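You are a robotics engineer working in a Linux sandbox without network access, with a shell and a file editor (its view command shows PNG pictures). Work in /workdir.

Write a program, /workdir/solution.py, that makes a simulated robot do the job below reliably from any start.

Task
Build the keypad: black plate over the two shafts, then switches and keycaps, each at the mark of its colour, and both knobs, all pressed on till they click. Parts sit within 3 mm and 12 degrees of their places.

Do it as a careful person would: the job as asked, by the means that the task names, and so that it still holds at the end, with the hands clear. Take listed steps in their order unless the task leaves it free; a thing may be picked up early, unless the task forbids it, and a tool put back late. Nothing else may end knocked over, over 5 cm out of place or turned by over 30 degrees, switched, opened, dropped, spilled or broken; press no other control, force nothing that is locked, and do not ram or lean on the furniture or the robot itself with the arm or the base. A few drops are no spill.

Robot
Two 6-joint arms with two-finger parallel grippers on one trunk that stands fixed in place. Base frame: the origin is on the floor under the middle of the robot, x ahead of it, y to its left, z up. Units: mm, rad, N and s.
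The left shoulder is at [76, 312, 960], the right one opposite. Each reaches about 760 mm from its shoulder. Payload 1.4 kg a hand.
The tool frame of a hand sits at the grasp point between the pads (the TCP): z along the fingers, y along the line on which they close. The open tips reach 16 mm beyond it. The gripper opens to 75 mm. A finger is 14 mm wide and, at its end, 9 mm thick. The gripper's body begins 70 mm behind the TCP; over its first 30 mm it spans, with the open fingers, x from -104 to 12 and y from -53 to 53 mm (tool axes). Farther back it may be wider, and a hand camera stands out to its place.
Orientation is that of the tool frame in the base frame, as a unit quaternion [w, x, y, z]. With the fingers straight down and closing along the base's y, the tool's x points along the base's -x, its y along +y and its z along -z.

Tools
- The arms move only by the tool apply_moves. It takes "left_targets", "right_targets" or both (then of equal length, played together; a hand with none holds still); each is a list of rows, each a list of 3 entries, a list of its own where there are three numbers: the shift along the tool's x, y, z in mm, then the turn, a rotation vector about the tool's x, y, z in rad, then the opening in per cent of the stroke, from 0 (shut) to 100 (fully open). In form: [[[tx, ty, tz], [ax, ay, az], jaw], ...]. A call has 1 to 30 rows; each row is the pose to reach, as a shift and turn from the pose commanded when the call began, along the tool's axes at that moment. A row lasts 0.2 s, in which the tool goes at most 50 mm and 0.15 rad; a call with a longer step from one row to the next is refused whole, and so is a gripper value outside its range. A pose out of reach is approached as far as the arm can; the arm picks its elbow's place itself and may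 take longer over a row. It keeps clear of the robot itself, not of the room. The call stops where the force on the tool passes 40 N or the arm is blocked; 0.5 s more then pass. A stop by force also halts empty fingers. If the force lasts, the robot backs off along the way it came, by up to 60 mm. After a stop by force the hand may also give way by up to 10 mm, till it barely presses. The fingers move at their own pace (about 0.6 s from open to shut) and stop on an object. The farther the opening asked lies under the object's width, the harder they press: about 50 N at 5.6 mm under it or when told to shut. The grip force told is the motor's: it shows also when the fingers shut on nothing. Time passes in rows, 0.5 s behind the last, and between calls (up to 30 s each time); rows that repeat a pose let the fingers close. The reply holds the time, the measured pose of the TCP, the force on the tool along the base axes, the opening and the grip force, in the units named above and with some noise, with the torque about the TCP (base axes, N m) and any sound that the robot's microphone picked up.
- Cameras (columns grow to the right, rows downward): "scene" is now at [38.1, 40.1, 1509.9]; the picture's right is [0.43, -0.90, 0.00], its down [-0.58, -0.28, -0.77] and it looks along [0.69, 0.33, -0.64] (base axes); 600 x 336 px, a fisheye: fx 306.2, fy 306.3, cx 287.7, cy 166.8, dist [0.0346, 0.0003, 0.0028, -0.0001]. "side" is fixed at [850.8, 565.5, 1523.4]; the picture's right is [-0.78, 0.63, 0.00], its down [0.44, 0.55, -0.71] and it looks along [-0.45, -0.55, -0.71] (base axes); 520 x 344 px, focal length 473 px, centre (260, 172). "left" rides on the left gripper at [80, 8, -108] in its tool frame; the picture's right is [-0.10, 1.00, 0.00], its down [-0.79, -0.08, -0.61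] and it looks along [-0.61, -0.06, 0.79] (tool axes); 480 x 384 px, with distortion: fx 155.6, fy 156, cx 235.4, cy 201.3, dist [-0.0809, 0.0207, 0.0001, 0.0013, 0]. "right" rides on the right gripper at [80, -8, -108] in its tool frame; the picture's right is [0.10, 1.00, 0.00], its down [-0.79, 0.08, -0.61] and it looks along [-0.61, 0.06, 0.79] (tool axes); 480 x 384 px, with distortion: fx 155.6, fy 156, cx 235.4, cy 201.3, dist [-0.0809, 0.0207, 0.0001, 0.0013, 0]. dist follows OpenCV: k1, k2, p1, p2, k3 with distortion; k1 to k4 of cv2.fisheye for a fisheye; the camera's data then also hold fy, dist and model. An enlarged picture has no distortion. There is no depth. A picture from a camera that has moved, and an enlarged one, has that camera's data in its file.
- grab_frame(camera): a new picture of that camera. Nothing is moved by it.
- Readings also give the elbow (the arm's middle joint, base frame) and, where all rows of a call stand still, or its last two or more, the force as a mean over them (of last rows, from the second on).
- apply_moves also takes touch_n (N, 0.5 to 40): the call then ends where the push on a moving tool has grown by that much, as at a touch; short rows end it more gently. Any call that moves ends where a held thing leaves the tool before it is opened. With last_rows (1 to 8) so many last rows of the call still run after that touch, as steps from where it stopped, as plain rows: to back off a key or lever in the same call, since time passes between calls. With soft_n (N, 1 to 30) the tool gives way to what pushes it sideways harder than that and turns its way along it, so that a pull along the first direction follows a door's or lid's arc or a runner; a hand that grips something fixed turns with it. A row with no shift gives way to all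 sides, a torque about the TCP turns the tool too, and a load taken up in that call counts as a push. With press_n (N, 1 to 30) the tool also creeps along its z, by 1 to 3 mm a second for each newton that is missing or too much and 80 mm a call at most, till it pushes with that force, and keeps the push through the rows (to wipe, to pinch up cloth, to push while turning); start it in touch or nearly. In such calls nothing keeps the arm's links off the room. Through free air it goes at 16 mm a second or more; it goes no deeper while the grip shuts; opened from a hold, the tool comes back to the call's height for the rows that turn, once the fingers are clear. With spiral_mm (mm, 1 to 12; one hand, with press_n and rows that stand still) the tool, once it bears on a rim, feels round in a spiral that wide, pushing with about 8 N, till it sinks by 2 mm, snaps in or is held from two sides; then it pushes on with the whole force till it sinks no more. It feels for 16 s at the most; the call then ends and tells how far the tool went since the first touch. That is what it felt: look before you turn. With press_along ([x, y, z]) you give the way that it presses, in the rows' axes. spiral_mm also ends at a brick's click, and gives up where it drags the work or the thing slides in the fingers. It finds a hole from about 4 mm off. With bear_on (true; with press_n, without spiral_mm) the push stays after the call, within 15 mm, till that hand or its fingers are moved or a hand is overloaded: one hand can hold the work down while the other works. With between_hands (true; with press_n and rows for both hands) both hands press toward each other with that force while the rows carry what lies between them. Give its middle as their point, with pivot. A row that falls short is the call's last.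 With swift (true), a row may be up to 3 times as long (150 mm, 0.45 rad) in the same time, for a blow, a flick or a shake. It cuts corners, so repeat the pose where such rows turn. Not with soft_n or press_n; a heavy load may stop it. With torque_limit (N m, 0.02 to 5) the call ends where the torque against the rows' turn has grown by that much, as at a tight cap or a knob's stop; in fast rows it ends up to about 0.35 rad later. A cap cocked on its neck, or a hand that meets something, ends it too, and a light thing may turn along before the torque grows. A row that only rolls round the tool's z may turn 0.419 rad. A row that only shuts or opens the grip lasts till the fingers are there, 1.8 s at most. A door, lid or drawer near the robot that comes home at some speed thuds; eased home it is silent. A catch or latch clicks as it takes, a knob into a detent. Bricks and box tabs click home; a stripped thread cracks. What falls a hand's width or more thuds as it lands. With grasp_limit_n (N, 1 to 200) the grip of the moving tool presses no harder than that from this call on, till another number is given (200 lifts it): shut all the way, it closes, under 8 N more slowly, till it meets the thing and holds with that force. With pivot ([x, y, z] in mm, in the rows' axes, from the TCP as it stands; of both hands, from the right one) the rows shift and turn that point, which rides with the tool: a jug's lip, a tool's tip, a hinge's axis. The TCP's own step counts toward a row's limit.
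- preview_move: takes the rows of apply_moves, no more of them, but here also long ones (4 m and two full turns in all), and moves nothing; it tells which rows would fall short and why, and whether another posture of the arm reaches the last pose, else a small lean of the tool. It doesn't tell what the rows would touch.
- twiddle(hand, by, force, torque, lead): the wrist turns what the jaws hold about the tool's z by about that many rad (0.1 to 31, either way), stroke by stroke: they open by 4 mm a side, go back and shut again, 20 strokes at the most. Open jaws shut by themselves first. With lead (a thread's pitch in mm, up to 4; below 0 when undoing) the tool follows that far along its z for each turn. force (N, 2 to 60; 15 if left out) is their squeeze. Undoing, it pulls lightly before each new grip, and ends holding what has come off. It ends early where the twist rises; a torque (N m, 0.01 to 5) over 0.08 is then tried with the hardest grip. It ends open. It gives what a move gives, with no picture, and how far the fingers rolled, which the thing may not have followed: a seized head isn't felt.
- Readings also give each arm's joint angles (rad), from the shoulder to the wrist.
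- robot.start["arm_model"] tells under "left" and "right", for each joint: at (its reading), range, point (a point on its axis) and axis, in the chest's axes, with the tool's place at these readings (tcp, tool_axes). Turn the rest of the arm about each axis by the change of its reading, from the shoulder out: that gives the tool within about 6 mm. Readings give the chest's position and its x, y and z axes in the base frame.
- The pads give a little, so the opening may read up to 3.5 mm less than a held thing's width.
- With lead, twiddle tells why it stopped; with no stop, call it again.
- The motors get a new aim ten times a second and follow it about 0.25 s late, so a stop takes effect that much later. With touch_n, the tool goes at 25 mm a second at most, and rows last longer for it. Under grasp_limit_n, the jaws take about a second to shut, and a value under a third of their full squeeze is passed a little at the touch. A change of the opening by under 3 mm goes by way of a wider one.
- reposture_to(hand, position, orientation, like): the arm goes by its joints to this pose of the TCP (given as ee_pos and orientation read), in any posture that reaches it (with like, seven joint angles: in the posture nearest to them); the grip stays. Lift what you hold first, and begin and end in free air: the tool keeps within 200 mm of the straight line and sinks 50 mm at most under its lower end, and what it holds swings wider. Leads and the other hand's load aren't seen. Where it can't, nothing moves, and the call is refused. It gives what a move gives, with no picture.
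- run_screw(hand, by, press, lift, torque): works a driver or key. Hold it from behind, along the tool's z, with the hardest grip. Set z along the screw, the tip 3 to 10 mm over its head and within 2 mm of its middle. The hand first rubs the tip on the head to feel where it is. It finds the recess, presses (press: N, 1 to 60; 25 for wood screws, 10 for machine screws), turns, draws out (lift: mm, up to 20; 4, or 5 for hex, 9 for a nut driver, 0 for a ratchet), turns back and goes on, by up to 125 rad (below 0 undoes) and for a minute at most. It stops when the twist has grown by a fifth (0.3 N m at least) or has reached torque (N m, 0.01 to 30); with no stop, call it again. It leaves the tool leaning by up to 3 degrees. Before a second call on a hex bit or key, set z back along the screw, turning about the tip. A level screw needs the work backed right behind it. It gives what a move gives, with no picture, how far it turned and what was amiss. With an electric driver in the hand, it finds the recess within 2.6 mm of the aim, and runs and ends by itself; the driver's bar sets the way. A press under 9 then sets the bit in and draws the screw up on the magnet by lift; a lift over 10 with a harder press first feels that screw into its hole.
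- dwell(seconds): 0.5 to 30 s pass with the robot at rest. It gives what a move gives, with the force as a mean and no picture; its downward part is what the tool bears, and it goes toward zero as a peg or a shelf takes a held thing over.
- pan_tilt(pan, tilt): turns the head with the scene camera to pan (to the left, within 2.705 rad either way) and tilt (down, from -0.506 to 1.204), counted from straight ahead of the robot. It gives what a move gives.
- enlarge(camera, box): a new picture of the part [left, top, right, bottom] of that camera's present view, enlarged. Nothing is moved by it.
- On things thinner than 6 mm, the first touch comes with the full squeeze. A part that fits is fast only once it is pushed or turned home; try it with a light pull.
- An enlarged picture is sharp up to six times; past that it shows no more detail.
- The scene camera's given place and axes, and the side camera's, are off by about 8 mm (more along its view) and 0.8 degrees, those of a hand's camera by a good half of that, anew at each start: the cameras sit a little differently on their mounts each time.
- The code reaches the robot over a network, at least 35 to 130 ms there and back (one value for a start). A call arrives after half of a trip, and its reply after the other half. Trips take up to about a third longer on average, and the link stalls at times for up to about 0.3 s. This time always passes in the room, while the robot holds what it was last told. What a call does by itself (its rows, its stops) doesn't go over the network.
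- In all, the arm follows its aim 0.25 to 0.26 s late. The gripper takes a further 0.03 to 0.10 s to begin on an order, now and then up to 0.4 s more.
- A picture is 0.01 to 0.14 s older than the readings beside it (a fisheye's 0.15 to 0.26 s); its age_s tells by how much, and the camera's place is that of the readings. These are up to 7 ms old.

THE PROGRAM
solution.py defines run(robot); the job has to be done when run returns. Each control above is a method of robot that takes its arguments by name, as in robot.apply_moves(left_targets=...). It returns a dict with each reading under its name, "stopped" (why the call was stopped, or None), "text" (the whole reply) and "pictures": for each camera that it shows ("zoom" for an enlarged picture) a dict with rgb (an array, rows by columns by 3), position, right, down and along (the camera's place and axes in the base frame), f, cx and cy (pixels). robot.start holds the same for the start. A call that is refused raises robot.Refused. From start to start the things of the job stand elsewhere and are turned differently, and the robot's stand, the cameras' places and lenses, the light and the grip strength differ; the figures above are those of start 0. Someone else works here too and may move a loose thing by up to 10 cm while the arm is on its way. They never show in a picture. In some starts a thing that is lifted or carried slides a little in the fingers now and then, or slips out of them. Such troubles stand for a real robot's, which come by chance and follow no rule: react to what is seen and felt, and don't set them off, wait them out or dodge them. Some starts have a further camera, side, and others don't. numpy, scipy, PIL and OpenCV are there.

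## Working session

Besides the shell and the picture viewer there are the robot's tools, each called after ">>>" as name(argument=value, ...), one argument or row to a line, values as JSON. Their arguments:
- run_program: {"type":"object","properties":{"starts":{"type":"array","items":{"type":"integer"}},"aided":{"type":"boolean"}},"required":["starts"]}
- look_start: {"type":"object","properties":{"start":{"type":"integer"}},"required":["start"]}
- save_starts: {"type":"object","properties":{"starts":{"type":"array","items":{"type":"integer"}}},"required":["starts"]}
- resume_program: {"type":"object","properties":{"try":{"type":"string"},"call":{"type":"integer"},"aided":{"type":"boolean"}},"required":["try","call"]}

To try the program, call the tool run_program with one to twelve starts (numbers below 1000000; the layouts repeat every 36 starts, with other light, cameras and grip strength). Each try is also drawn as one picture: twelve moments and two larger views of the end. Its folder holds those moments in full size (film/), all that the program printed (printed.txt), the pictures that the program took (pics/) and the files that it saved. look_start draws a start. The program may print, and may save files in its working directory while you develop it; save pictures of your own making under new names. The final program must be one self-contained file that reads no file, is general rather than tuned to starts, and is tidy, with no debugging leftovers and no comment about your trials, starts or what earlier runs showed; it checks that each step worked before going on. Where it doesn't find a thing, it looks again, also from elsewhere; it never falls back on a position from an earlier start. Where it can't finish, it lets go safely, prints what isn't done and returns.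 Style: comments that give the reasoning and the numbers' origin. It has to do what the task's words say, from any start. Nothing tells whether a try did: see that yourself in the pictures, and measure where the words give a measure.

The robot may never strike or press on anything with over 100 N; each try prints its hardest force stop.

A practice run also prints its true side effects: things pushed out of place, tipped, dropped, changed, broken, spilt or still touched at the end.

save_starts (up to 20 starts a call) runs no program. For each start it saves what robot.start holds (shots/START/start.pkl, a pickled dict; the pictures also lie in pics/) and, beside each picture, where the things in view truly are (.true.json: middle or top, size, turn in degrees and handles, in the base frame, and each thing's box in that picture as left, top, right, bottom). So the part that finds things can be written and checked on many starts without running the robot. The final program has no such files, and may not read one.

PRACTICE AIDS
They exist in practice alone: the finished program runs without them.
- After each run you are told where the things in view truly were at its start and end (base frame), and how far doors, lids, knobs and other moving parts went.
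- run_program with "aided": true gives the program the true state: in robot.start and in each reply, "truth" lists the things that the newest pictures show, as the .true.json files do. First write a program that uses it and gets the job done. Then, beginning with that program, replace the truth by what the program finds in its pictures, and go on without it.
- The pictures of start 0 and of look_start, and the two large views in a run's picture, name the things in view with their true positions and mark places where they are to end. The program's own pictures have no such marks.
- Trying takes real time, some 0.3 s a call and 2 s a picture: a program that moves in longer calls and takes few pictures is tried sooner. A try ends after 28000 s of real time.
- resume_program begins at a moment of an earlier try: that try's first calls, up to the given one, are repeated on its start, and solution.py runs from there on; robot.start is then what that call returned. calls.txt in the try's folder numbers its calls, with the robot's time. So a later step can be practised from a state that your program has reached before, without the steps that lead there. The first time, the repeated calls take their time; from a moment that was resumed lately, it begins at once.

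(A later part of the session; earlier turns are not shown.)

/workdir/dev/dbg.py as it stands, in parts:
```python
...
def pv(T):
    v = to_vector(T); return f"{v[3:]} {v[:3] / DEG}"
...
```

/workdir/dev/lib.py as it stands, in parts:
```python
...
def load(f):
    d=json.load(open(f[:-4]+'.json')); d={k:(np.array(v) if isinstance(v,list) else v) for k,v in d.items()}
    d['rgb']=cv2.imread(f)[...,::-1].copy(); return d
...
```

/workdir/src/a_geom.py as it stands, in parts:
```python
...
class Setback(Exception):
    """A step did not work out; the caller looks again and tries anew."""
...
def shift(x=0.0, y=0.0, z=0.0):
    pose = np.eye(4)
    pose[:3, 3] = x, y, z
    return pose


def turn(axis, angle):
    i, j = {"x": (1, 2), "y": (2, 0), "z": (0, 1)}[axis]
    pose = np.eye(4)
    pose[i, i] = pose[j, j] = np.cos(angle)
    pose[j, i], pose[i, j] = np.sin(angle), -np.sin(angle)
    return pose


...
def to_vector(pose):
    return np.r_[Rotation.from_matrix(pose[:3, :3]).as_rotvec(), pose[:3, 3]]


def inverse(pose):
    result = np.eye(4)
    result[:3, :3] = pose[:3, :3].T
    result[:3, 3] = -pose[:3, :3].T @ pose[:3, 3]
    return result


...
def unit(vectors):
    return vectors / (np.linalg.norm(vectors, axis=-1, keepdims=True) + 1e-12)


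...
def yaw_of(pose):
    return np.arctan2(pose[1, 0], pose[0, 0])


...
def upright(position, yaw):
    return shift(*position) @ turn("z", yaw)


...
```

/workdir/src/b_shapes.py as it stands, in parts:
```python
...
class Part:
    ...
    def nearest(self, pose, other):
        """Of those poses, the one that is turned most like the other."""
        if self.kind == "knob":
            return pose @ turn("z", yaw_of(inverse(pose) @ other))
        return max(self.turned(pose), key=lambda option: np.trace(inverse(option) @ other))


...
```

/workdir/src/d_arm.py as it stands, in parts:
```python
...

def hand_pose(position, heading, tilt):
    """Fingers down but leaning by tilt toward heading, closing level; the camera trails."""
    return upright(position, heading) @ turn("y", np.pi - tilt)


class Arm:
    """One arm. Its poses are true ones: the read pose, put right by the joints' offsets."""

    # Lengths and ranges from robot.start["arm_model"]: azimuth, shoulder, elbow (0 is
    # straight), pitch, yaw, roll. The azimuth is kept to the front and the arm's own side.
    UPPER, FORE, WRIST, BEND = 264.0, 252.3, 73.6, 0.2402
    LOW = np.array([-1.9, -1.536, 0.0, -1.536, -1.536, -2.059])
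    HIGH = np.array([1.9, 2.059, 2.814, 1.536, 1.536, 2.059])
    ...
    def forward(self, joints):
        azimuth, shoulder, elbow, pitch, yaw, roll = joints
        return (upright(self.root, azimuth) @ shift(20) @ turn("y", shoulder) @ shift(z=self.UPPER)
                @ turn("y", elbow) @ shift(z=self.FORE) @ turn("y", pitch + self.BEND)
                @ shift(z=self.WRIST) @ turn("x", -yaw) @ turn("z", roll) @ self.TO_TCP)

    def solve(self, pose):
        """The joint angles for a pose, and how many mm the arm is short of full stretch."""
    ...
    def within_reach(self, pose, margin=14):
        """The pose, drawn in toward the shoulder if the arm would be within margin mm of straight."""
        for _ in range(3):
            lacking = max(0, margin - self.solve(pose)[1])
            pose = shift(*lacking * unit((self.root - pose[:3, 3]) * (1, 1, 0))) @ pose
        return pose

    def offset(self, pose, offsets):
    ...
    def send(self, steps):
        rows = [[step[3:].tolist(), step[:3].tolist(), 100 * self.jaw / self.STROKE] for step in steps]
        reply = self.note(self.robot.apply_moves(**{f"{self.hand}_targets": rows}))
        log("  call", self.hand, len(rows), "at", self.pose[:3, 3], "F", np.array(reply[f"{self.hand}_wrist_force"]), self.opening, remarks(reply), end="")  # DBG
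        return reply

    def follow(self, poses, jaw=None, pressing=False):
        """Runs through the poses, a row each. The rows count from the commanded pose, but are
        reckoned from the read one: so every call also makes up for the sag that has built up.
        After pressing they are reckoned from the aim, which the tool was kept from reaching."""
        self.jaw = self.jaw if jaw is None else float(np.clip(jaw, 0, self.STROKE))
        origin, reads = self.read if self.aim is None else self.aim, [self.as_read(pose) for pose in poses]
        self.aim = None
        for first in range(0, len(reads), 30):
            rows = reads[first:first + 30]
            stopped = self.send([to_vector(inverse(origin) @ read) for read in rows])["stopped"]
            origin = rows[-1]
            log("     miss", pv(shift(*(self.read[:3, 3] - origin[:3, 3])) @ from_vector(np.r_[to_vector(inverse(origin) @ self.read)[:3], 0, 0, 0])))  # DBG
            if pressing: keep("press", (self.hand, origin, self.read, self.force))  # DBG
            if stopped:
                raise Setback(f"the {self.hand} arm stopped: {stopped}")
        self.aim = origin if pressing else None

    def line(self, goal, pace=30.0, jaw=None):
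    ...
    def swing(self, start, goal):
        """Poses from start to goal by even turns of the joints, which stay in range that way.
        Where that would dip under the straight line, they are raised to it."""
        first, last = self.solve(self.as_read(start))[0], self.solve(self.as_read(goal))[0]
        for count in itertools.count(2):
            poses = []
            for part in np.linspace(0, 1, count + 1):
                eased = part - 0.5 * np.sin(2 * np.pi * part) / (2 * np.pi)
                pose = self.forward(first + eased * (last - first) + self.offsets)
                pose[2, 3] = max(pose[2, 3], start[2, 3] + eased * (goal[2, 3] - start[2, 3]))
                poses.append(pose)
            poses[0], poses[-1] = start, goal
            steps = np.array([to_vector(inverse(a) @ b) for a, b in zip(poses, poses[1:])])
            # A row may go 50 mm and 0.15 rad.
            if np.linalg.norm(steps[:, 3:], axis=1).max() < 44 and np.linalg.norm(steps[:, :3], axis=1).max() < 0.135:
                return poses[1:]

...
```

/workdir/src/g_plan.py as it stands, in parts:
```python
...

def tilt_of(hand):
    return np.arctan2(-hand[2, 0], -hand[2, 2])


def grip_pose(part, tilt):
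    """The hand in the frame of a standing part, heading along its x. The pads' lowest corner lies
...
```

```bash
cd /workdir && cat src/h_work.py; cat dev/dbg.py dev/build.py dev/t19.py
```

```text
# ------------------------------------------------------------------ the work

def surround(shape, pose, margin):
    return carry(pose, box_corners(shape.corners.min(0) - margin, shape.corners.max(0) + margin))


class Builder:
    def __init__(self, robot):
        self.robot = robot
        self.arms = [Arm(robot, "left"), Arm(robot, "right")]
        self.bench = None
        self.head_error = np.eye(4)
        self.stale = True
        self.busy = set(self.arms)
        self.load = None
        self.failures = []

    # -------------------------------------------------------------- getting about

    def park(self, arm):
        """Out to the side and high, where it hides nothing and is in no one's way."""
        if arm in self.busy:
            goal = hand_pose((135, 580 * arm.side, arm.root[2] + 90), 75 * DEG * arm.side, 5 * DEG)
            self.travel(arm, goal, Arm.STROKE)
            self.busy.remove(arm)

    def travel(self, arm, goal, jaw=None):
        """Up, across and down. Across it goes with the TCP 95 mm over the table, which clears
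        the case and the clutter, or higher where one end or the robot's beam calls for it."""
        for other in self.arms:
            if other is not arm and self.bench:
                self.park(other)
        self.busy.add(arm)
        start, goal = arm.pose, arm.within_reach(goal)
        height = max(start[2, 3], goal[2, 3], self.bench.level + 95 if self.bench else 0)
        while True:
            rise, fall = (arm.within_reach(shift(z=height - pose[2, 3]) @ pose) for pose in (start, goal))
            across = arm.swing(rise, fall)
            if min(box_distance(carry(pose, hand_points(arm.STROKE)), *BEAM).min() for pose in across) > 15:
                break
            height += 20
        if height > start[2, 3] + 5:
            arm.line(rise, 20)
        arm.follow([*arm.swing(arm.pose, fall), fall], jaw)
        if height > goal[2, 3] + 5:
            arm.line(goal, 25)

    # -------------------------------------------------------------- looking

    def overview(self, pan):
        for arm in self.arms:
            self.park(arm)
        # At this tilt the picture holds all that the arms can reach; six boxes tile that part.
        self.robot.pan_tilt(pan=pan, tilt=1.1)
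        view = join([self.robot.enlarge(camera="scene", box=[x, y, x + 160, y + 120])["pictures"]["zoom"]
                     for y in (40, 165) for x in (48, 208, 368)])
        view.pose = self.head_error @ view.pose
        return view

    def vantages(self):
        """Views from the hands, along the front of the beam and then farther out."""
        middle = self.bench.case[1, 3] if self.bench else 0
        for x, arm in itertools.product((270, 430), sorted(self.arms, key=lambda arm: -arm.side * middle)):
            for side in (1, -1):
                height = self.bench.level + 170 if self.bench else arm.root[2]
                self.travel(arm, hand_pose((x, arm.root[1] + 60 * side, height), 75 * DEG * side, 0), Arm.STROKE)
                yield arm, arm.look(carry(arm.pose, box_corners((-80, -150, 170), (150, 150, 170))))

    def begin(self):
        """Finds the case, and through it the table's height and the errors of head and arm."""
        orders = list(itertools.permutations(COLOURS))
        # A table's top lies some 200 mm under the shoulders; the marks' spacing tells just where.
        guess = self.arms[0].root[2] - 200
        for pan in (0.0, 0.5, -0.5):
            view = self.overview(pan)
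            if found := find_case(view, guess, orders):
                break
        else:
            view = None
            found = next(filter(None, (find_case(sight, guess, orders, [arm.fingers()], 0.1)
                                       for arm, sight in self.vantages())), None)
        if not found:
            raise Setback("the case is nowhere to be seen")
        bench = self.bench = Bench(*found)
        seen = bench.case
        self.calibrate(min(self.arms, key=lambda arm: np.linalg.norm(arm.root - seen[:3, 3])), 15)
        bench.level = bench.case[2, 3] - CASE_HEIGHT
        # The head's picture is off by up to 3 cm; if by more, the case has been moved since.
        if view and distance(seen, bench.case) < 35:
            self.head_error = bench.case @ inverse(seen)
            view.pose = self.head_error @ view.pose
            self.survey(view)

    def survey(self, view=None):
        bench = self.bench
        view = view or self.overview(0.0)
        found = find_case(view, bench.case[2, 3], [bench.order], bench.fitted())
        if found and distance(found[0], bench.case) > 10:
            bench.case = upright((*found[0][:2, 3], bench.case[2, 3]), yaw_of(found[0]))
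        loose = [part for part in bench.parts if not part.home]
        for part in loose:
            part.pose = None
        bench.identify(view, loose, [], 0.3)
        bench.map_clutter(view)
        self.stale = False
        show_map(bench, view)  # DBG

    def find(self, part):
        if self.stale or part.pose is None:
            self.survey()
        views = self.vantages()
        while part.pose is None:
            arm, view = next(views, (None, None))
            if not view:
                raise Setback(f"the {part.name} is nowhere to be seen")
            self.bench.identify(view, [part], [arm.fingers()], 0.55)

    def in_the_way(self, arm):
        carried = [(self.load[1].shape, arm.pose @ self.load[2])] if self.load else []
        return [arm.fingers(), *carried]

    def see_case(self, arm, lean=0.02):
        """Measures the case from the hand as it stands, and returns the view."""
        bench = self.bench
        shape, guess = case_shape(bench.order), level_off(bench.case)
        view = arm.look(surround(shape, guess, 12 if arm.calibrated else 35))
        others = self.in_the_way(arm) + bench.fitted()
        pose, share = fit_case(view, bench.order, guess, others, lean)
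        if share < 0.8:
            log("case lost", pv(pose), share, sketch(view, shape, pose, others))  # DBG
            found = find_case(view, guess[2, 3], [bench.order], others, lean)
            if not found:
                view = arm.look(surround(shape, guess, 120))
                found = find_case(view, guess[2, 3], [bench.order], others, lean)
            if not found:
                raise Setback("the case is not where it was")
            pose = found[0]
        log("case", pv(pose), share, sketch(view, shape, pose, others, sc=1))  # DBG
        bench.case = pose
        return view

    def see_part(self, arm, part, guess, spread, reaches, others):
        view = arm.look(surround(part.shape, guess, 5))
        others = [arm.fingers(), *others]
        pose, share = track(part.shape, guess, [view], others, spread, reaches)
        log("part", part.name, pv(pose), "moved", pv(inverse(guess) @ pose), share, sketch(view, part.shape, pose, others, sc=1))  # DBG
        return pose, share

    # -------------------------------------------------------------- calibration

    def calibrate(self, arm, doubt):
        """The camera sits some 5 mm off its given place, and the wrist's joints read up to 6 degrees
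        wrong. The fingertips show the first. The case shows the second: it stands level, and in one
        place (known to doubt mm), from whichever side it is seen."""
        bench, known = self.bench, level_off(self.bench.case)
        middle = carry(known, (0, -7, 0))
        outward = unit((middle - arm.root) * (1, 1, 0))
        sights, tips = [], (0, np.eye(4))
        for turned, tilt in ((0, 10), (0, 38), (-60, 10), (60, 10), (-30, 35), (30, 35)):
            heading = np.arctan2(outward[1], outward[0]) + turned * DEG
            poses = (hand_pose(middle + (90 + 0.5 * back) * UP - back * outward, heading, tilt * DEG)
                     for back in range(0, 400, 20))
            pose = next((pose for pose in poses if arm.strain(pose) < 1), None)
            if pose is None or unit(carry(inverse(pose @ arm.mount), middle))[2] < np.cos(42 * DEG):
                continue
            self.travel(arm, pose, Arm.STROKE)
            if tips[0] < 0.95:
                tips = max(tips, arm.see_fingertips(), key=lambda fit: fit[0])
                arm.mount = tips[1] if tips[0] > 0.6 else arm.mount
            try:
                view = self.see_case(arm, 0.1)
            except Setback:
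                continue
            sights.append((arm.read, inverse(view.pose) @ bench.case))
            bench.case, tweak, misfit = arm.fit_offsets(sights, known, doubt)
        if not sights or tips[0] < 0.6 or misfit > 5:
            arm.offsets, bench.case = np.zeros(6), known
            raise Setback(f"the {arm.hand} arm's views of the case do not agree")
        arm.mount = tweak @ arm.mount
        arm.calibrated = True

    # -------------------------------------------------------------- taking a part

    def spot(self, arm, part):
        """Finds the part from above: where it was, or else anywhere within 12 cm of that."""
        bench = self.bench
        others = [arm.fingers(), *bench.scenery(part)]
        for margin in (30, 120):
            view = arm.look(surround(part.shape, part.pose, margin))
            seen = [(share - distance(pose, part.pose) / 400, pose)
                    for share, pose in bench.sightings(view, part, others) if share > 0.55
                    and all(distance(pose, other) > 13 for _, other in bench.scenery(part)[1:] if part.kind != "plate")]
            if seen:
                pose = max(seen, key=lambda sighting: sighting[0])[1]
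                log("spot", part.name, pv(pose), "off", pose[:3, 3] - part.pose[:3, 3], [round(s[0], 2) for s in seen], sketch(view, part.shape, pose, others, sc=1))  # DBG
                return part.nearest(level_off(pose), part.pose)
            log("not spotted", part.name, [(round(q, 2), pv(T)) for q, T in bench.sightings(view, part, others)], sketch(view, part.shape, part.pose, others, sc=1))  # DBG
        bench.mistakes.append((part.name, part.pose))
        raise Setback(f"the {part.name} is not where it was seen")

    def take(self, arm, part, hand):
        """Takes the part with the hand so placed; False if the part turns out to be elsewhere."""
        grip = inverse(part.pose) @ hand
        across = abs(carry(inverse(grip), part.shape.corners)[:, 1])
        opening = (part.width if part.kind == "knob" else 2 * across.max()) + TAKE_GAP
        self.travel(arm, shift(z=65) @ hand, opening)
        pose = self.spot(arm, part)
        moved = distance(pose, part.pose) > 15 or abs(yaw_of(inverse(pose) @ part.pose)) > 15 * DEG
        part.pose = pose
        if moved or arm.strain(pose @ grip) == np.inf:
            return False
        # Down in stages, with a look after each: the arm misses its aim by a few per cent of a move.
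        for attempt, height in enumerate((20, 0, 0, 0, 0)):
            goal = arm.within_reach(shift(z=height) @ part.pose @ grip, 4)
            arm.line(goal, 10 if height else 5)
            pose, share = self.see_part(arm, part, part.pose, (0.01, 0.01, 0.1, 3, 3, 3), (4, 2, 1, 0.6),
                                        self.bench.scenery(part))
            if share < 0.45:
                raise Setback(f"the {part.name} was lost from sight")
            part.pose = part.nearest(level_off(pose), part.pose)
            ahead, aside, high = (inverse(upright(arm.pose[:3, 3], yaw_of(arm.pose))) @ part.pose @ grip)[:3, 3]
            log("  take error", ahead, aside, high)  # DBG
            slack = 1 + 0.3 * attempt
            if not height and abs(ahead) < 1.8 * slack and abs(aside) < 1.8 * slack and abs(high) < 0.8 * slack:
                break
        else:
            raise Setback(f"the fingers do not get round the {part.name}")
        held = inverse(arm.pose) @ part.pose
        arm.grip(0)
        # The pads give by up to 3.5 mm.
        if not part.width - 4 < arm.opening < opening - TAKE_GAP + 2.5:
            arm.grip(opening)
            raise Setback(f"the fingers missed the {part.name}")
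        # Closing, they push the part to the middle, and turn it square if it nearly was.
        centre = carry(held, (0, 0, part.middle))
        held = shift(y=-centre[1]) @ held
        askew = wrap(np.arctan2(-held[1, 0], held[1, 1]), 2 * np.pi / part.turns)
        if abs(askew) < SKEW / 2:
            held = held @ turn("z", askew)
        self.load, part.pose = (arm, part, held), None
        log("held0", pv(held))  # DBG
        return True

    def see_load(self):
        """Measures the part in the fingers, where it may have slid."""
        arm, part, held = self.load
        if arm.opening < part.width - 4:
            self.load = None
            raise Setback(f"the {part.name} slipped out")
        roll = 0.1 if part.kind == "plate" else 0.01
        for spread, reaches in (((roll, 0.03, 0.02, 1.5, 0.5, 1.5), (2, 1, 0.6)),
                                ((roll, 0.2, 0.02, 4, 0.5, 4), (6, 4, 2, 1, 0.6))):
            pose, share = self.see_part(arm, part, arm.pose @ held, spread, reaches, self.bench.scenery())
            if share > 0.6:
                self.load = arm, part, inverse(arm.pose) @ pose
                return self.load[2]
        raise Setback(f"the {part.name} sits badly in the fingers")

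    def let_go(self, gap):
        arm = self.load[0]
        arm.grip(arm.opening + gap + 1)
        self.load = None
        arm.line(arm.within_reach(shift(z=35) @ arm.pose), 10)

    def put_down(self):
        arm, part, held = self.load
        hand = Planner(self.bench, self.arms, part, self.failures).lay_down(arm, held)[1]
        if hand is None:
            raise Setback(f"there is no free place for the {part.name}")
        self.travel(arm, shift(z=25) @ hand)
        arm.line(shift(z=6) @ hand, 8)
        # The table's height is known to 5 mm here, so the hand feels for it, and then eases off.
        arm.press(hand, -3, 10)
        hand[2, 3] = arm.pose[2, 3] + 0.5
        arm.line(hand, 5)
        part.pose = level_off(arm.pose @ held)
        self.let_go(TAKE_GAP)

    # -------------------------------------------------------------- fitting a part

    def place_for(self, part, seat, view, arm):
        """The seat in the base frame. The plate has 1 mm of play, and a switch goes by its hole."""
        bench = self.bench
        if part.kind != "switch":
            return bench.case @ seat
        others = [*self.in_the_way(arm), *bench.fitted()[1:]]
        plate, share = track(bench.plate.shape, bench.case, [view], others,
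                             (0.001, 0.001, 0.01, 0.7, 0.7, 0.05), (2, 1, 0.6))
        log("  plate", pv(inverse(bench.case) @ plate), share)  # DBG
        return (plate if share > 0.5 else bench.case) @ seat

    def insert(self, seat):
        """Brings the held part to its seat and pushes it on; lets go only once it is on."""
        arm, part, held = self.load
        bench, clicks = self.bench, arm.clicks
        self.travel(arm, shift(z=part.entry + 32) @ bench.case @ seat @ inverse(held))
        place = self.place_for(part, seat, self.see_case(arm), arm)
        # One camera is least sure along its line of sight, so later tries aim nearer and farther.
        for ahead in (0, 0, 1.2, -1.2, 2.4, -2.4, 0):
            arm.line(shift(z=part.entry + 14) @ place @ inverse(held), 8)
            held = self.see_load()
            place = self.place_for(part, seat, self.see_case(arm), arm)
            for _ in range(3):
                for height in (7, 2.5):
                    arm.line(shift(z=part.entry + height) @ place @ shift(ahead) @ inverse(held), 4)
                    place = self.place_for(part, seat, self.see_case(arm), arm)
                    miss = inverse(place @ shift(ahead)) @ arm.pose @ held
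                    log("  MISS", part.name, pv(shift(z=-part.entry) @ miss))  # DBG
                if np.hypot(*miss[:2, 3]) < 1.3:
                    break
            goal = place @ shift(ahead) @ inverse(held)
            # 12 mm make about 4 N: enough to go in, too little to wrench the part if it has missed.
            arm.press(goal, -part.entry, 12)
            if arm.clicks == clicks:
                self.see_case(arm)
                state = inverse(bench.case @ seat) @ arm.pose @ held
                log("  TOUCH", part.name, pv(state))  # DBG
                if state[2, 3] > part.entry - 2.5:
                    continue
                if part.kind != "plate":
                    arm.press(goal, 15, 30)
                if part.kind == "keycap" and arm.clicks == clicks:
                    continue
            self.see_case(arm)
            state = inverse(bench.case @ seat) @ arm.pose @ held
            log("  ON", part.name, pv(state), "clicks", arm.clicks - clicks)  # DBG
            arm.line(shift(z=max(state[2, 3], 0)) @ bench.case @ seat @ inverse(held), 6)
            self.let_go(LEAVE_GAP)
            return self.finish(arm, part, seat, clicks)
        raise Setback(f"the {part.name} does not go on")

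    def finish(self, arm, part, seat, clicks):
        """Checks the part in its seat, and presses on it with shut fingers until it is home."""
        bench, heading, tilt = self.bench, yaw_of(arm.pose) + np.pi, tilt_of(arm.pose)
        top = part.shape.corners[:, 2].max()
        for depth in (25, 40, None):
            self.see_case(arm)
            place = part.nearest(bench.case @ part.seat, bench.case @ seat)
            pose, share = self.see_part(arm, part, place, (0.02, 0.02, 0.02, 1, 1, 2), (4, 2, 1, 0.6),
                                        bench.scenery())
            error = inverse(place) @ pose
            log("  CHECK", part.name, pv(error), share, "clicks", arm.clicks - clicks)  # DBG
            clicked = arm.clicks > clicks
            if not clicked and (share < 0.4 or np.hypot(*error[:2, 3]) > 3):
                break
            # The plate has no catch; it is home when it lies flat after a push.
            if clicked or depth != 25 and error[2, 3] < (1.0 if part.kind == "plate" else 0.5):
                part.home = True
                return
            if depth:
                # The pads' lowest edge bears on the middle of the part's top.
                hand = hand_pose((0, 0, 0), heading, tilt)
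                edge = np.copysign(PAD_HALF - 2, tilt) * ramp(abs(tilt), 0, 8 * DEG)
                hand[:3, 3] = carry(pose, (0, 0, top)) - carry(hand, (edge, 0, PAD_END))
                arm.line(shift(z=8) @ hand, 8, 0)
                arm.line(shift(z=2) @ hand, 3)
                arm.press(hand, 0, depth)
                self.see_case(arm); log("  TIPS", carry(inverse(bench.case) @ arm.pose, [(7, 0, 16), (-7, 0, 16)]).ravel())  # DBG
                arm.line(arm.within_reach(shift(z=25) @ hand), 10)
        raise Setback(f"the {part.name} does not sit in its place")

    # -------------------------------------------------------------- the whole job

    def fit(self, part):
        self.find(part)
        for _ in range(8):
            arm, hand, seat = Planner(self.bench, self.arms, part, self.failures).plan()
            if not arm.calibrated:
                self.calibrate(arm, 5)
                continue
            try:
                if not self.take(arm, part, hand):
                    continue
            except Setback:
                self.failures.append((arm, hand))
                raise
            if seat is None:
                self.put_down()
            else:
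                return self.insert(seat)
        raise Setback(f"the {part.name} does not come within reach")

    def recover(self):
        """Leaves the hands empty, and all places to be looked up anew."""
        self.stale = True
        if self.load and self.load[0].opening > self.load[1].width - 4:
            self.put_down()
        self.load = None

    def build(self):
        self.begin()
        for kind in Part.KINDS:
            for part in self.bench.parts * 3:
                if part.kind == kind and not part.home:
                    try:
                        self.fit(part)
                    except Setback as setback:
                        log("SETBACK", part.name, str(setback)); print(part.name, "-", setback)  # DBG
                        self.recover()
        for arm in self.arms:
            self.park(arm)
        print("not done:", [part.name for part in self.bench.parts if not part.home])


def run(robot):
    Builder(robot).build()


import pickle, time
np.set_printoptions(precision=2, suppress=True, linewidth=200)
_count = {"n": 0, "img": 0}
def log(*a, end="\n"):
    if not a[0].startswith("     miss") and _count.get("open"): print(file=open("log.txt", "a"))
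    _count["open"] = end == ""
    a = [round(float(x), 2) if isinstance(x, (float, np.floating)) else x for x in a]
    print(*a, end=end, file=open("log.txt", "a"))
def remarks(r):
    print(r["text"], "\n", file=open("texts.txt", "a"))
    ex = {a: b for a, b in r.items() if not any(a.endswith(e) for e in ("_pos", "orientation", "_force", "torque", "width", "angles", "elbow", "position", "axes", "tilt", "truth", "pictures", "text", "clock", "mean force", "z of")) and b is not None}
    return f"t={r['clock']} " + (str(ex) if ex else "")
def pv(T):
    v = to_vector(T); return f"{v[3:]} {v[:3] / DEG}"
def sketch(view, shape, pose, others=(), txt="", sc=2):
    im = cv2.resize(view.rgb.clip(0, 255).astype(np.uint8)[..., ::-1], None, fx=sc, fy=sc, interpolation=cv2.INTER_CUBIC); im = (255 * (im / 255) ** .75).astype(np.uint8)
    P, N, S, D = find_edges(shape, pose, view, others, .7)
    W = carry(pose, P); m = ((W - view.eye) * N).sum(1)
    for w, n, mm, d in zip(W, N, m, D):
        u = (view.pixels(w) + .5) * sc; cv2.circle(im, tuple(u.astype(int).tolist()), 1, (255, 255, 0), -1)
        if d > .3:
            u = (view.pixels(w - n * mm) + .5) * sc; cv2.circle(im, tuple(u.astype(int).tolist()), 1, (255, 0, 255) if abs(mm) > .3 else (0, 255, 0), -1)
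    cv2.putText(im, txt, (2, 14), 0, .55, (255, 255, 255), 1)
    _count["img"] += 1
    cv2.imwrite("fit_%03d.jpg" % _count["img"], im)
    return _count["img"]
def keep(name, x):
    with open(name + ".pkl", "ab") as f: pickle.dump(x, f)
def show_map(bench, view):
    im = view.rgb.clip(0, 255).astype(np.uint8)[..., ::-1].copy()
    m = bench.clutter[1] < -1.5; im[m] = im[m] // 2 + np.array([100, 0, 100], np.uint8)
    for p in bench.parts:
        if p.pose is not None and not p.home:
            u = view.pixels(p.pose[:3, 3]).astype(int).tolist(); cv2.putText(im, p.name, (u[0] + 12, u[1]), 0, .6, (255, 255, 255), 1); cv2.circle(im, tuple(u), 2, (0, 255, 255), -1)
    _count["img"] += 1
    cv2.imwrite("fit_%03d.jpg" % _count["img"], im[100:, 100:-100]); log("map", _count["img"])
import sys,glob,re
# python3 dev/build.py [final] [extra files...]
final='final' in sys.argv
extra=[a for a in sys.argv[1:] if a!='final']
src=''.join(open(f).read() for f in sorted(glob.glob('/workdir/src/[a-y]_*.py')))
if final:
    src=''.join(l for l in src.splitlines(True) if '# DBG' not in l)
else:
    src+=open('/workdir/dev/dbg.py').read()
for e in extra: src+='\n\n'+open(e).read()
open('/workdir/solution.py','w').write(src)
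compile(src,'solution.py','exec')
print(len(src.splitlines()),'lines')
exec(open('/workdir/dev/lib.py').read())
import sys,time; sys.path.insert(0,'dev'); from kin import truth
msgs=[]
def log(*a,**k): msgs.append(a)
class Rb: pass
for s in map(int,sys.argv[1:]) if sys.argv[1:] else range(36):
    rb=Rb(); rb.start=pickle.load(open(f'shots/{s}/start.pkl','rb')); arms=[Arm(rb,'left'),Arm(rb,'right')]
    T=truth(s); c=[t for t in T if t['name']=='keypad case'][0]
    b=Bench(upright([*c['centre'][:2],780],c['yaw']*DEG)@shift(0,7),COLOURS); used=[]
    for p in b.parts:
        t=[t for t in T if all(w in t['name'].split() for w in p.name.split()) and t['name']!='plate rest' and t not in used and (p.kind!='switch' or 'plate' not in t['name'])][0]; used.append(t)
        p.pose=upright([*t['centre'][:2],t['foot_top_z'][0]],t['yaw']*DEG)
    b.rest=b.plate.pose; b.ground=np.array([b.case[:2,3],*[p.pose[:2,3] for p in b.parts]],np.float32)
    o='%2d '%s; t0=time.time()
    for p in b.parts:
        o+=' '+p.kind[:2]+':'
        try:
            for k in range(3):
                pl=Planner(b,arms,p,[]); arm,hand,seat=pl.plan(); m=msgs[-1]
                o+='%s%d'%(arm.hand[0].upper(),round(tilt_of(hand)/DEG))
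                if seat is not None:
                    o+=('|' if abs(np.sin(yaw_of(seat)))>.7 and p.kind!='knob' else '')+('(%.0f)'%m[4] if m[4]>2.5 else ''); break
                held=inverse(hand)@p.pose; p.pose=pl.lay_down(arm,held)[1]@held; o+=('(%.0f)'%m[4] if m[4]>3 else '')+'>'
        except Setback as e: o+='FAIL'
        p.home=True
    print(o,'%.0fs'%(time.time()-t0),flush=True)
```

```bash
cd /workdir && grep -n -i "joint" runs/016_start3/texts.txt | sed -n 1,90p | cut -c1-220 | grep -v "^.*right_joint" | sed -n 20,50p; python3 - <<'E'
import pickle
s=pickle.load(open('shots/3/start.pkl','rb'))
import json
print(json.dumps(s['arm_model']['left'],indent=0).replace('\n',' '))
E
```

```text
176:left joints allow a turn about the tool's z of: [1.047, -3.142]
188:left_joint angles: [0.578, 0.714, 0.0, 1.25, 1.072, 1.716, 1.019]
198:left joints allow a turn about the tool's z of: [3.142, -0.873]
210:left_joint angles: [0.525, 0.403, 0.0, 1.831, 0.368, 1.262, -0.473]
220:left joints allow a turn about the tool's z of: [1.571, -2.618]
232:left_joint angles: [0.675, 0.4, 0.0, 1.833, 0.358, 1.904, 0.524]
242:left joints allow a turn about the tool's z of: [2.618, -1.571]
254:left_joint angles: [0.833, 0.258, 0.0, 1.948, 0.703, 1.424, -0.614]
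264:left joints allow a turn about the tool's z of: [1.396, -2.793]
276:left_joint angles: [0.834, 0.265, 0.0, 1.99, 0.654, 1.414, -0.623]
286:left joints allow a turn about the tool's z of: [1.396, -2.793]
298:left_joint angles: [0.836, 0.375, 0.0, 2.075, 0.471, 1.414, -0.628]
308:left joints allow a turn about the tool's z of: [1.396, -2.793]
320:left_joint angles: [0.836, 0.424, 0.0, 2.098, 0.389, 1.414, -0.627]
330:left joints allow a turn about the tool's z of: [1.396, -2.793]
343:left_joint angles: [0.838, 0.424, 0.0, 2.1, 0.386, 1.417, -0.627]
354:left joints allow a turn about the tool's z of: [1.396, -2.793]
366:left_joint angles: [0.833, 0.295, 0.0, 1.997, 0.635, 1.414, -0.63]
376:left joints allow a turn about the tool's z of: [1.396, -2.793]
388:left_joint angles: [0.604, 0.705, 0.0, 1.316, 1.211, 1.752, 1.95]
398:left joints allow a turn about the tool's z of: [4.189, 0.0]
410:left_joint angles: [0.592, 0.716, 0.0, 1.3, 1.223, 1.765, 2.042]
412:left hand out of reach, approached as far as the arm can: row 3 (row 3: joint 6 at its end (1 is at the shoulder); short by 4.0 mm and 0.052 rad)
421:left joints allow a turn about the tool's z of: [4.189, 0.0]
433:left_joint angles: [0.59, 0.724, 0.0, 1.288, 1.234, 1.766, 2.053]
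435:left hand out of reach, approached as far as the arm can: row 1 (row 1: joint 6 at its end (1 is at the shoulder); short by 7.0 mm and 0.07 rad)
444:left joints allow a turn about the tool's z of: [4.189, 0.0]
456:left_joint angles: [0.583, 0.724, 0.0, 1.288, 1.232, 1.765, 2.051]
458:left hand out of reach, approached as far as the arm can: row 1 (row 1: joint 6 at its end (1 is at the shoulder); short by 5.0 mm and 0.035 rad)
467:left joints allow a turn about the tool's z of: [4.189, 0.0]
479:left_joint angles: [0.576, 0.733, 0.0, 1.288, 1.225, 1.765, 2.053]
{ "at": [ 0.53843, 0.26704, 0.0, 1.51774, 1.35315, 1.57516, 0.53669 ], "range": [ [ -2.58309, 3.01942 ], [ -1.53589, 2.05949 ], [ 0.0, 0.0 ], [ 0.03491, 3.05433 ], [ -1.53589, 1.53589 ], [ 0.03491, 3.10669 ], [ -2.05949, 2.05949 ] ], "point": [ [ 60.0, 300.0, -40.9 ], [ 77.2, 289.7, 0.0 ], [ 77.2, 289.7, 0.0 ], [ 137.0, 254.0, 254.6 ], [ 353.5, 124.7, 261.3 ], [ 387.6, 104.4, 187.4 ], [ 353.9, 124.7, 152.0 ] ], "axis": [ [ 0.0, 0.0, -1.0 ], [ 0.5127, 0.8586, 0.0 ], [ 0.0, 0.0, 0.0 ], [ 0.5127, 0.8586, 0.0 ], [ 0.5127, 0.8586, 0.0 ], [ 0.8585, -0.5127, 0.0037 ], [ -0.0054, -0.0019, 1.0 ] ], "slides": [ false, false, false, false, false, false, false ], "tcp": [ 310.6, 125.0, 20.7 ], "tool_axes": [ [ -1.0, 0.0016, -0.0054 ], [ 0.0016, 1.0, 0.0019 ], [ 0.0054, 0.0019, -1.0 ] ] }
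```

```bash
cd /workdir && python3 - <<'E'
import re
def sub(f,a,b,n=1):
    s=open(f).read(); assert s.count(a)>=1,(f,a); open(f,'w').write(s.replace(a,b) if n==0 else s.replace(a,b,n))
f='src/d_arm.py'
sub(f,'''        """The pose, drawn in toward the shoulder if the arm would be within margin mm of straight."""
        for _ in range(3):
            lacking = max(0, margin - self.solve(pose)[1])
            pose = shift(*lacking * unit((self.root - pose[:3, 3]) * (1, 1, 0))) @ pose
        return pose
''','''        """The pose, or one near it: margin mm short of a straight arm, with all joints in range."""
        for _ in range(3):
            lacking = max(0, margin - self.solve(pose)[1])
            pose = shift(*lacking * unit((self.root - pose[:3, 3]) * (1, 1, 0))) @ pose
        joints = self.solve(pose)[0] - self.offsets
        return self.forward(joints.clip(self.LOW + 0.04, self.HIGH - 0.04) + self.offsets)
''')
sub(f,'''        After pressing they are reckoned from the aim, which the tool was kept from reaching."""''','''        After pressing they are reckoned from the aim, which the tool was kept from reaching.
        False if a row was out of reach, which ends the move."""''')
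sub(f,'''            stopped = self.send([to_vector(inverse(origin) @ read) for read in rows])["stopped"]
''','''            reply = self.send([to_vector(inverse(origin) @ read) for read in rows])
''')
sub(f,'''            if stopped:
                raise Setback(f"the {self.hand} arm stopped: {stopped}")
        self.aim = origin if pressing else None
''','''            if reply["stopped"]:
                raise Setback(f"the {self.hand} arm stopped: {reply['stopped']}")
            if "out of reach" in reply["text"]:
                return False
        self.aim = origin if pressing else None
        return True
''')
sub(f,'''                poses.append(pose)
''','''                poses.append(self.within_reach(pose, 4))
''')
sub(f,'''def hand_pose(position, heading, tilt):
    """Fingers down but leaning by tilt toward heading, closing level; the camera trails."""
    return upright(position, heading) @ turn("y", np.pi - tilt)
''','''def hand_pose(position, heading, tilt):
    """Fingers down but leaning by tilt toward heading, closing level; the camera trails."""
    return upright(position, heading) @ turn("y", np.pi - tilt)


def heading_of(hand):
    return yaw_of(hand) + np.pi


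def tilt_of(hand):
    return np.arctan2(-hand[2, 0], -hand[2, 2])
''')
sub('src/g_plan.py','''def tilt_of(hand):
    return np.arctan2(-hand[2, 0], -hand[2, 2])


''','')
f='src/h_work.py'
sub(f,'''        arm.follow([*arm.swing(arm.pose, fall), fall], jaw)
''','''        if not any(arm.follow([*arm.swing(arm.pose, fall), fall], jaw) for _ in range(3)):
            raise Setback(f"the {arm.hand} arm does not get across")
''')
sub(f,'''        grip = inverse(part.pose) @ hand
        across''','''        part.pose = part.nearest(part.pose, turn("z", heading_of(hand)))
        grip = inverse(part.pose) @ hand
        across''')
sub(f,'yaw_of(arm.pose) + np.pi, tilt_of','heading_of(arm.pose), tilt_of')
sub(f,'''                if np.hypot(*miss[:2, 3]) < 1.3:
                    break
''','''                if np.hypot(*miss[:2, 3]) < 1.3:
                    break
            if np.hypot(*miss[:2, 3]) > 3 or miss[2, 3] > part.entry + 10:
                continue
''')
sub('dev/t19.py','class Rb','def pv(T): return ""\nclass Rb')
E
python3 dev/build.py
```

```text
1471 lines
```

>>> run_program(
  starts=[3],
  aided=true,
)

```text
start 3: the program ran to its end; ended at 721 s after 507 calls; force stops 0; side effects: none; picture: runs/017_start3/film.png
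truly, at the start (base frame, mm): keypad case middle [427.0, 67.0, 778.0], turned -87.0 degrees; black switch plate middle [291.0, 51.0, 774.0], turned -85.0 degrees; red key switch middle [344.0, 142.0, 771.0], turned 88.0 degrees; yellow key switch middle [445.0, 199.0, 771.0], turned 40.0 degrees; green key switch middle [319.0, 275.0, 771.0], turned 121.0 degrees; blue key switch middle [285.0, 204.0, 771.0], turned 35.0 degrees; red keycap middle [322.0, -87.0, 765.0], turned -130.0 degrees; yellow keycap middle [352.0, 43.0, 765.0], turned -90.0 degrees; green keycap middle [374.0, -137.0, 765.0], turned 15.0 degrees; blue keycap middle [555.0, -138.0, 765.0], turned -58.0 degrees; silver knob middle [492.0, -80.0, 768.0], turned 106.0 degrees; silver knob middle [409.0, -199.0, 768.0], turned 9.0 degrees; plate rest middle [291.0, 51.0, 766.0], turned -85.0 degrees; folded glasses middle [528.0, 70.0, 781.0], turned -86.0 degrees; glasses case middle [580.0, 250.0, 780.0], turned -80.0 degrees; power bank middle [615.0, -30.0, 772.0], turned -90.0 degrees
truly, at the end (base frame, mm): keypad case middle [426.0, 66.0, 778.0], turned -87.0 degrees; black switch plate middle [433.0, 66.0, 782.0], turned -87.0 degrees; red key switch middle [431.0, 108.0, 788.0], turned 3.0 degrees; yellow key switch middle [433.0, 80.0, 788.0], turned -88.0 degrees; green key switch middle [434.0, 52.0, 788.0], turned 3.0 degrees; blue key switch middle [435.0, 24.0, 788.0], turned -88.0 degrees; red keycap middle [431.0, 108.0, 800.0], turned -87.0 degrees; yellow keycap middle [433.0, 80.0, 800.0], turned -87.0 degrees; green keycap middle [433.0, 64.0, 795.0], turned 92.0 degrees; blue keycap middle [435.0, 24.0, 800.0], turned 2.0 degrees; silver knob middle [437.0, -10.0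, 793.0], turned -123.0 degrees; silver knob middle [430.0, 142.0, 793.0], turned 156.0 degrees; green stylus middle [485.0, -650.0, 830.0], turned -90.0 degrees; round holder middle [485.0, -650.0, 780.0], turned -90.0 degrees
knob - the case is not where it was
not done: []
```

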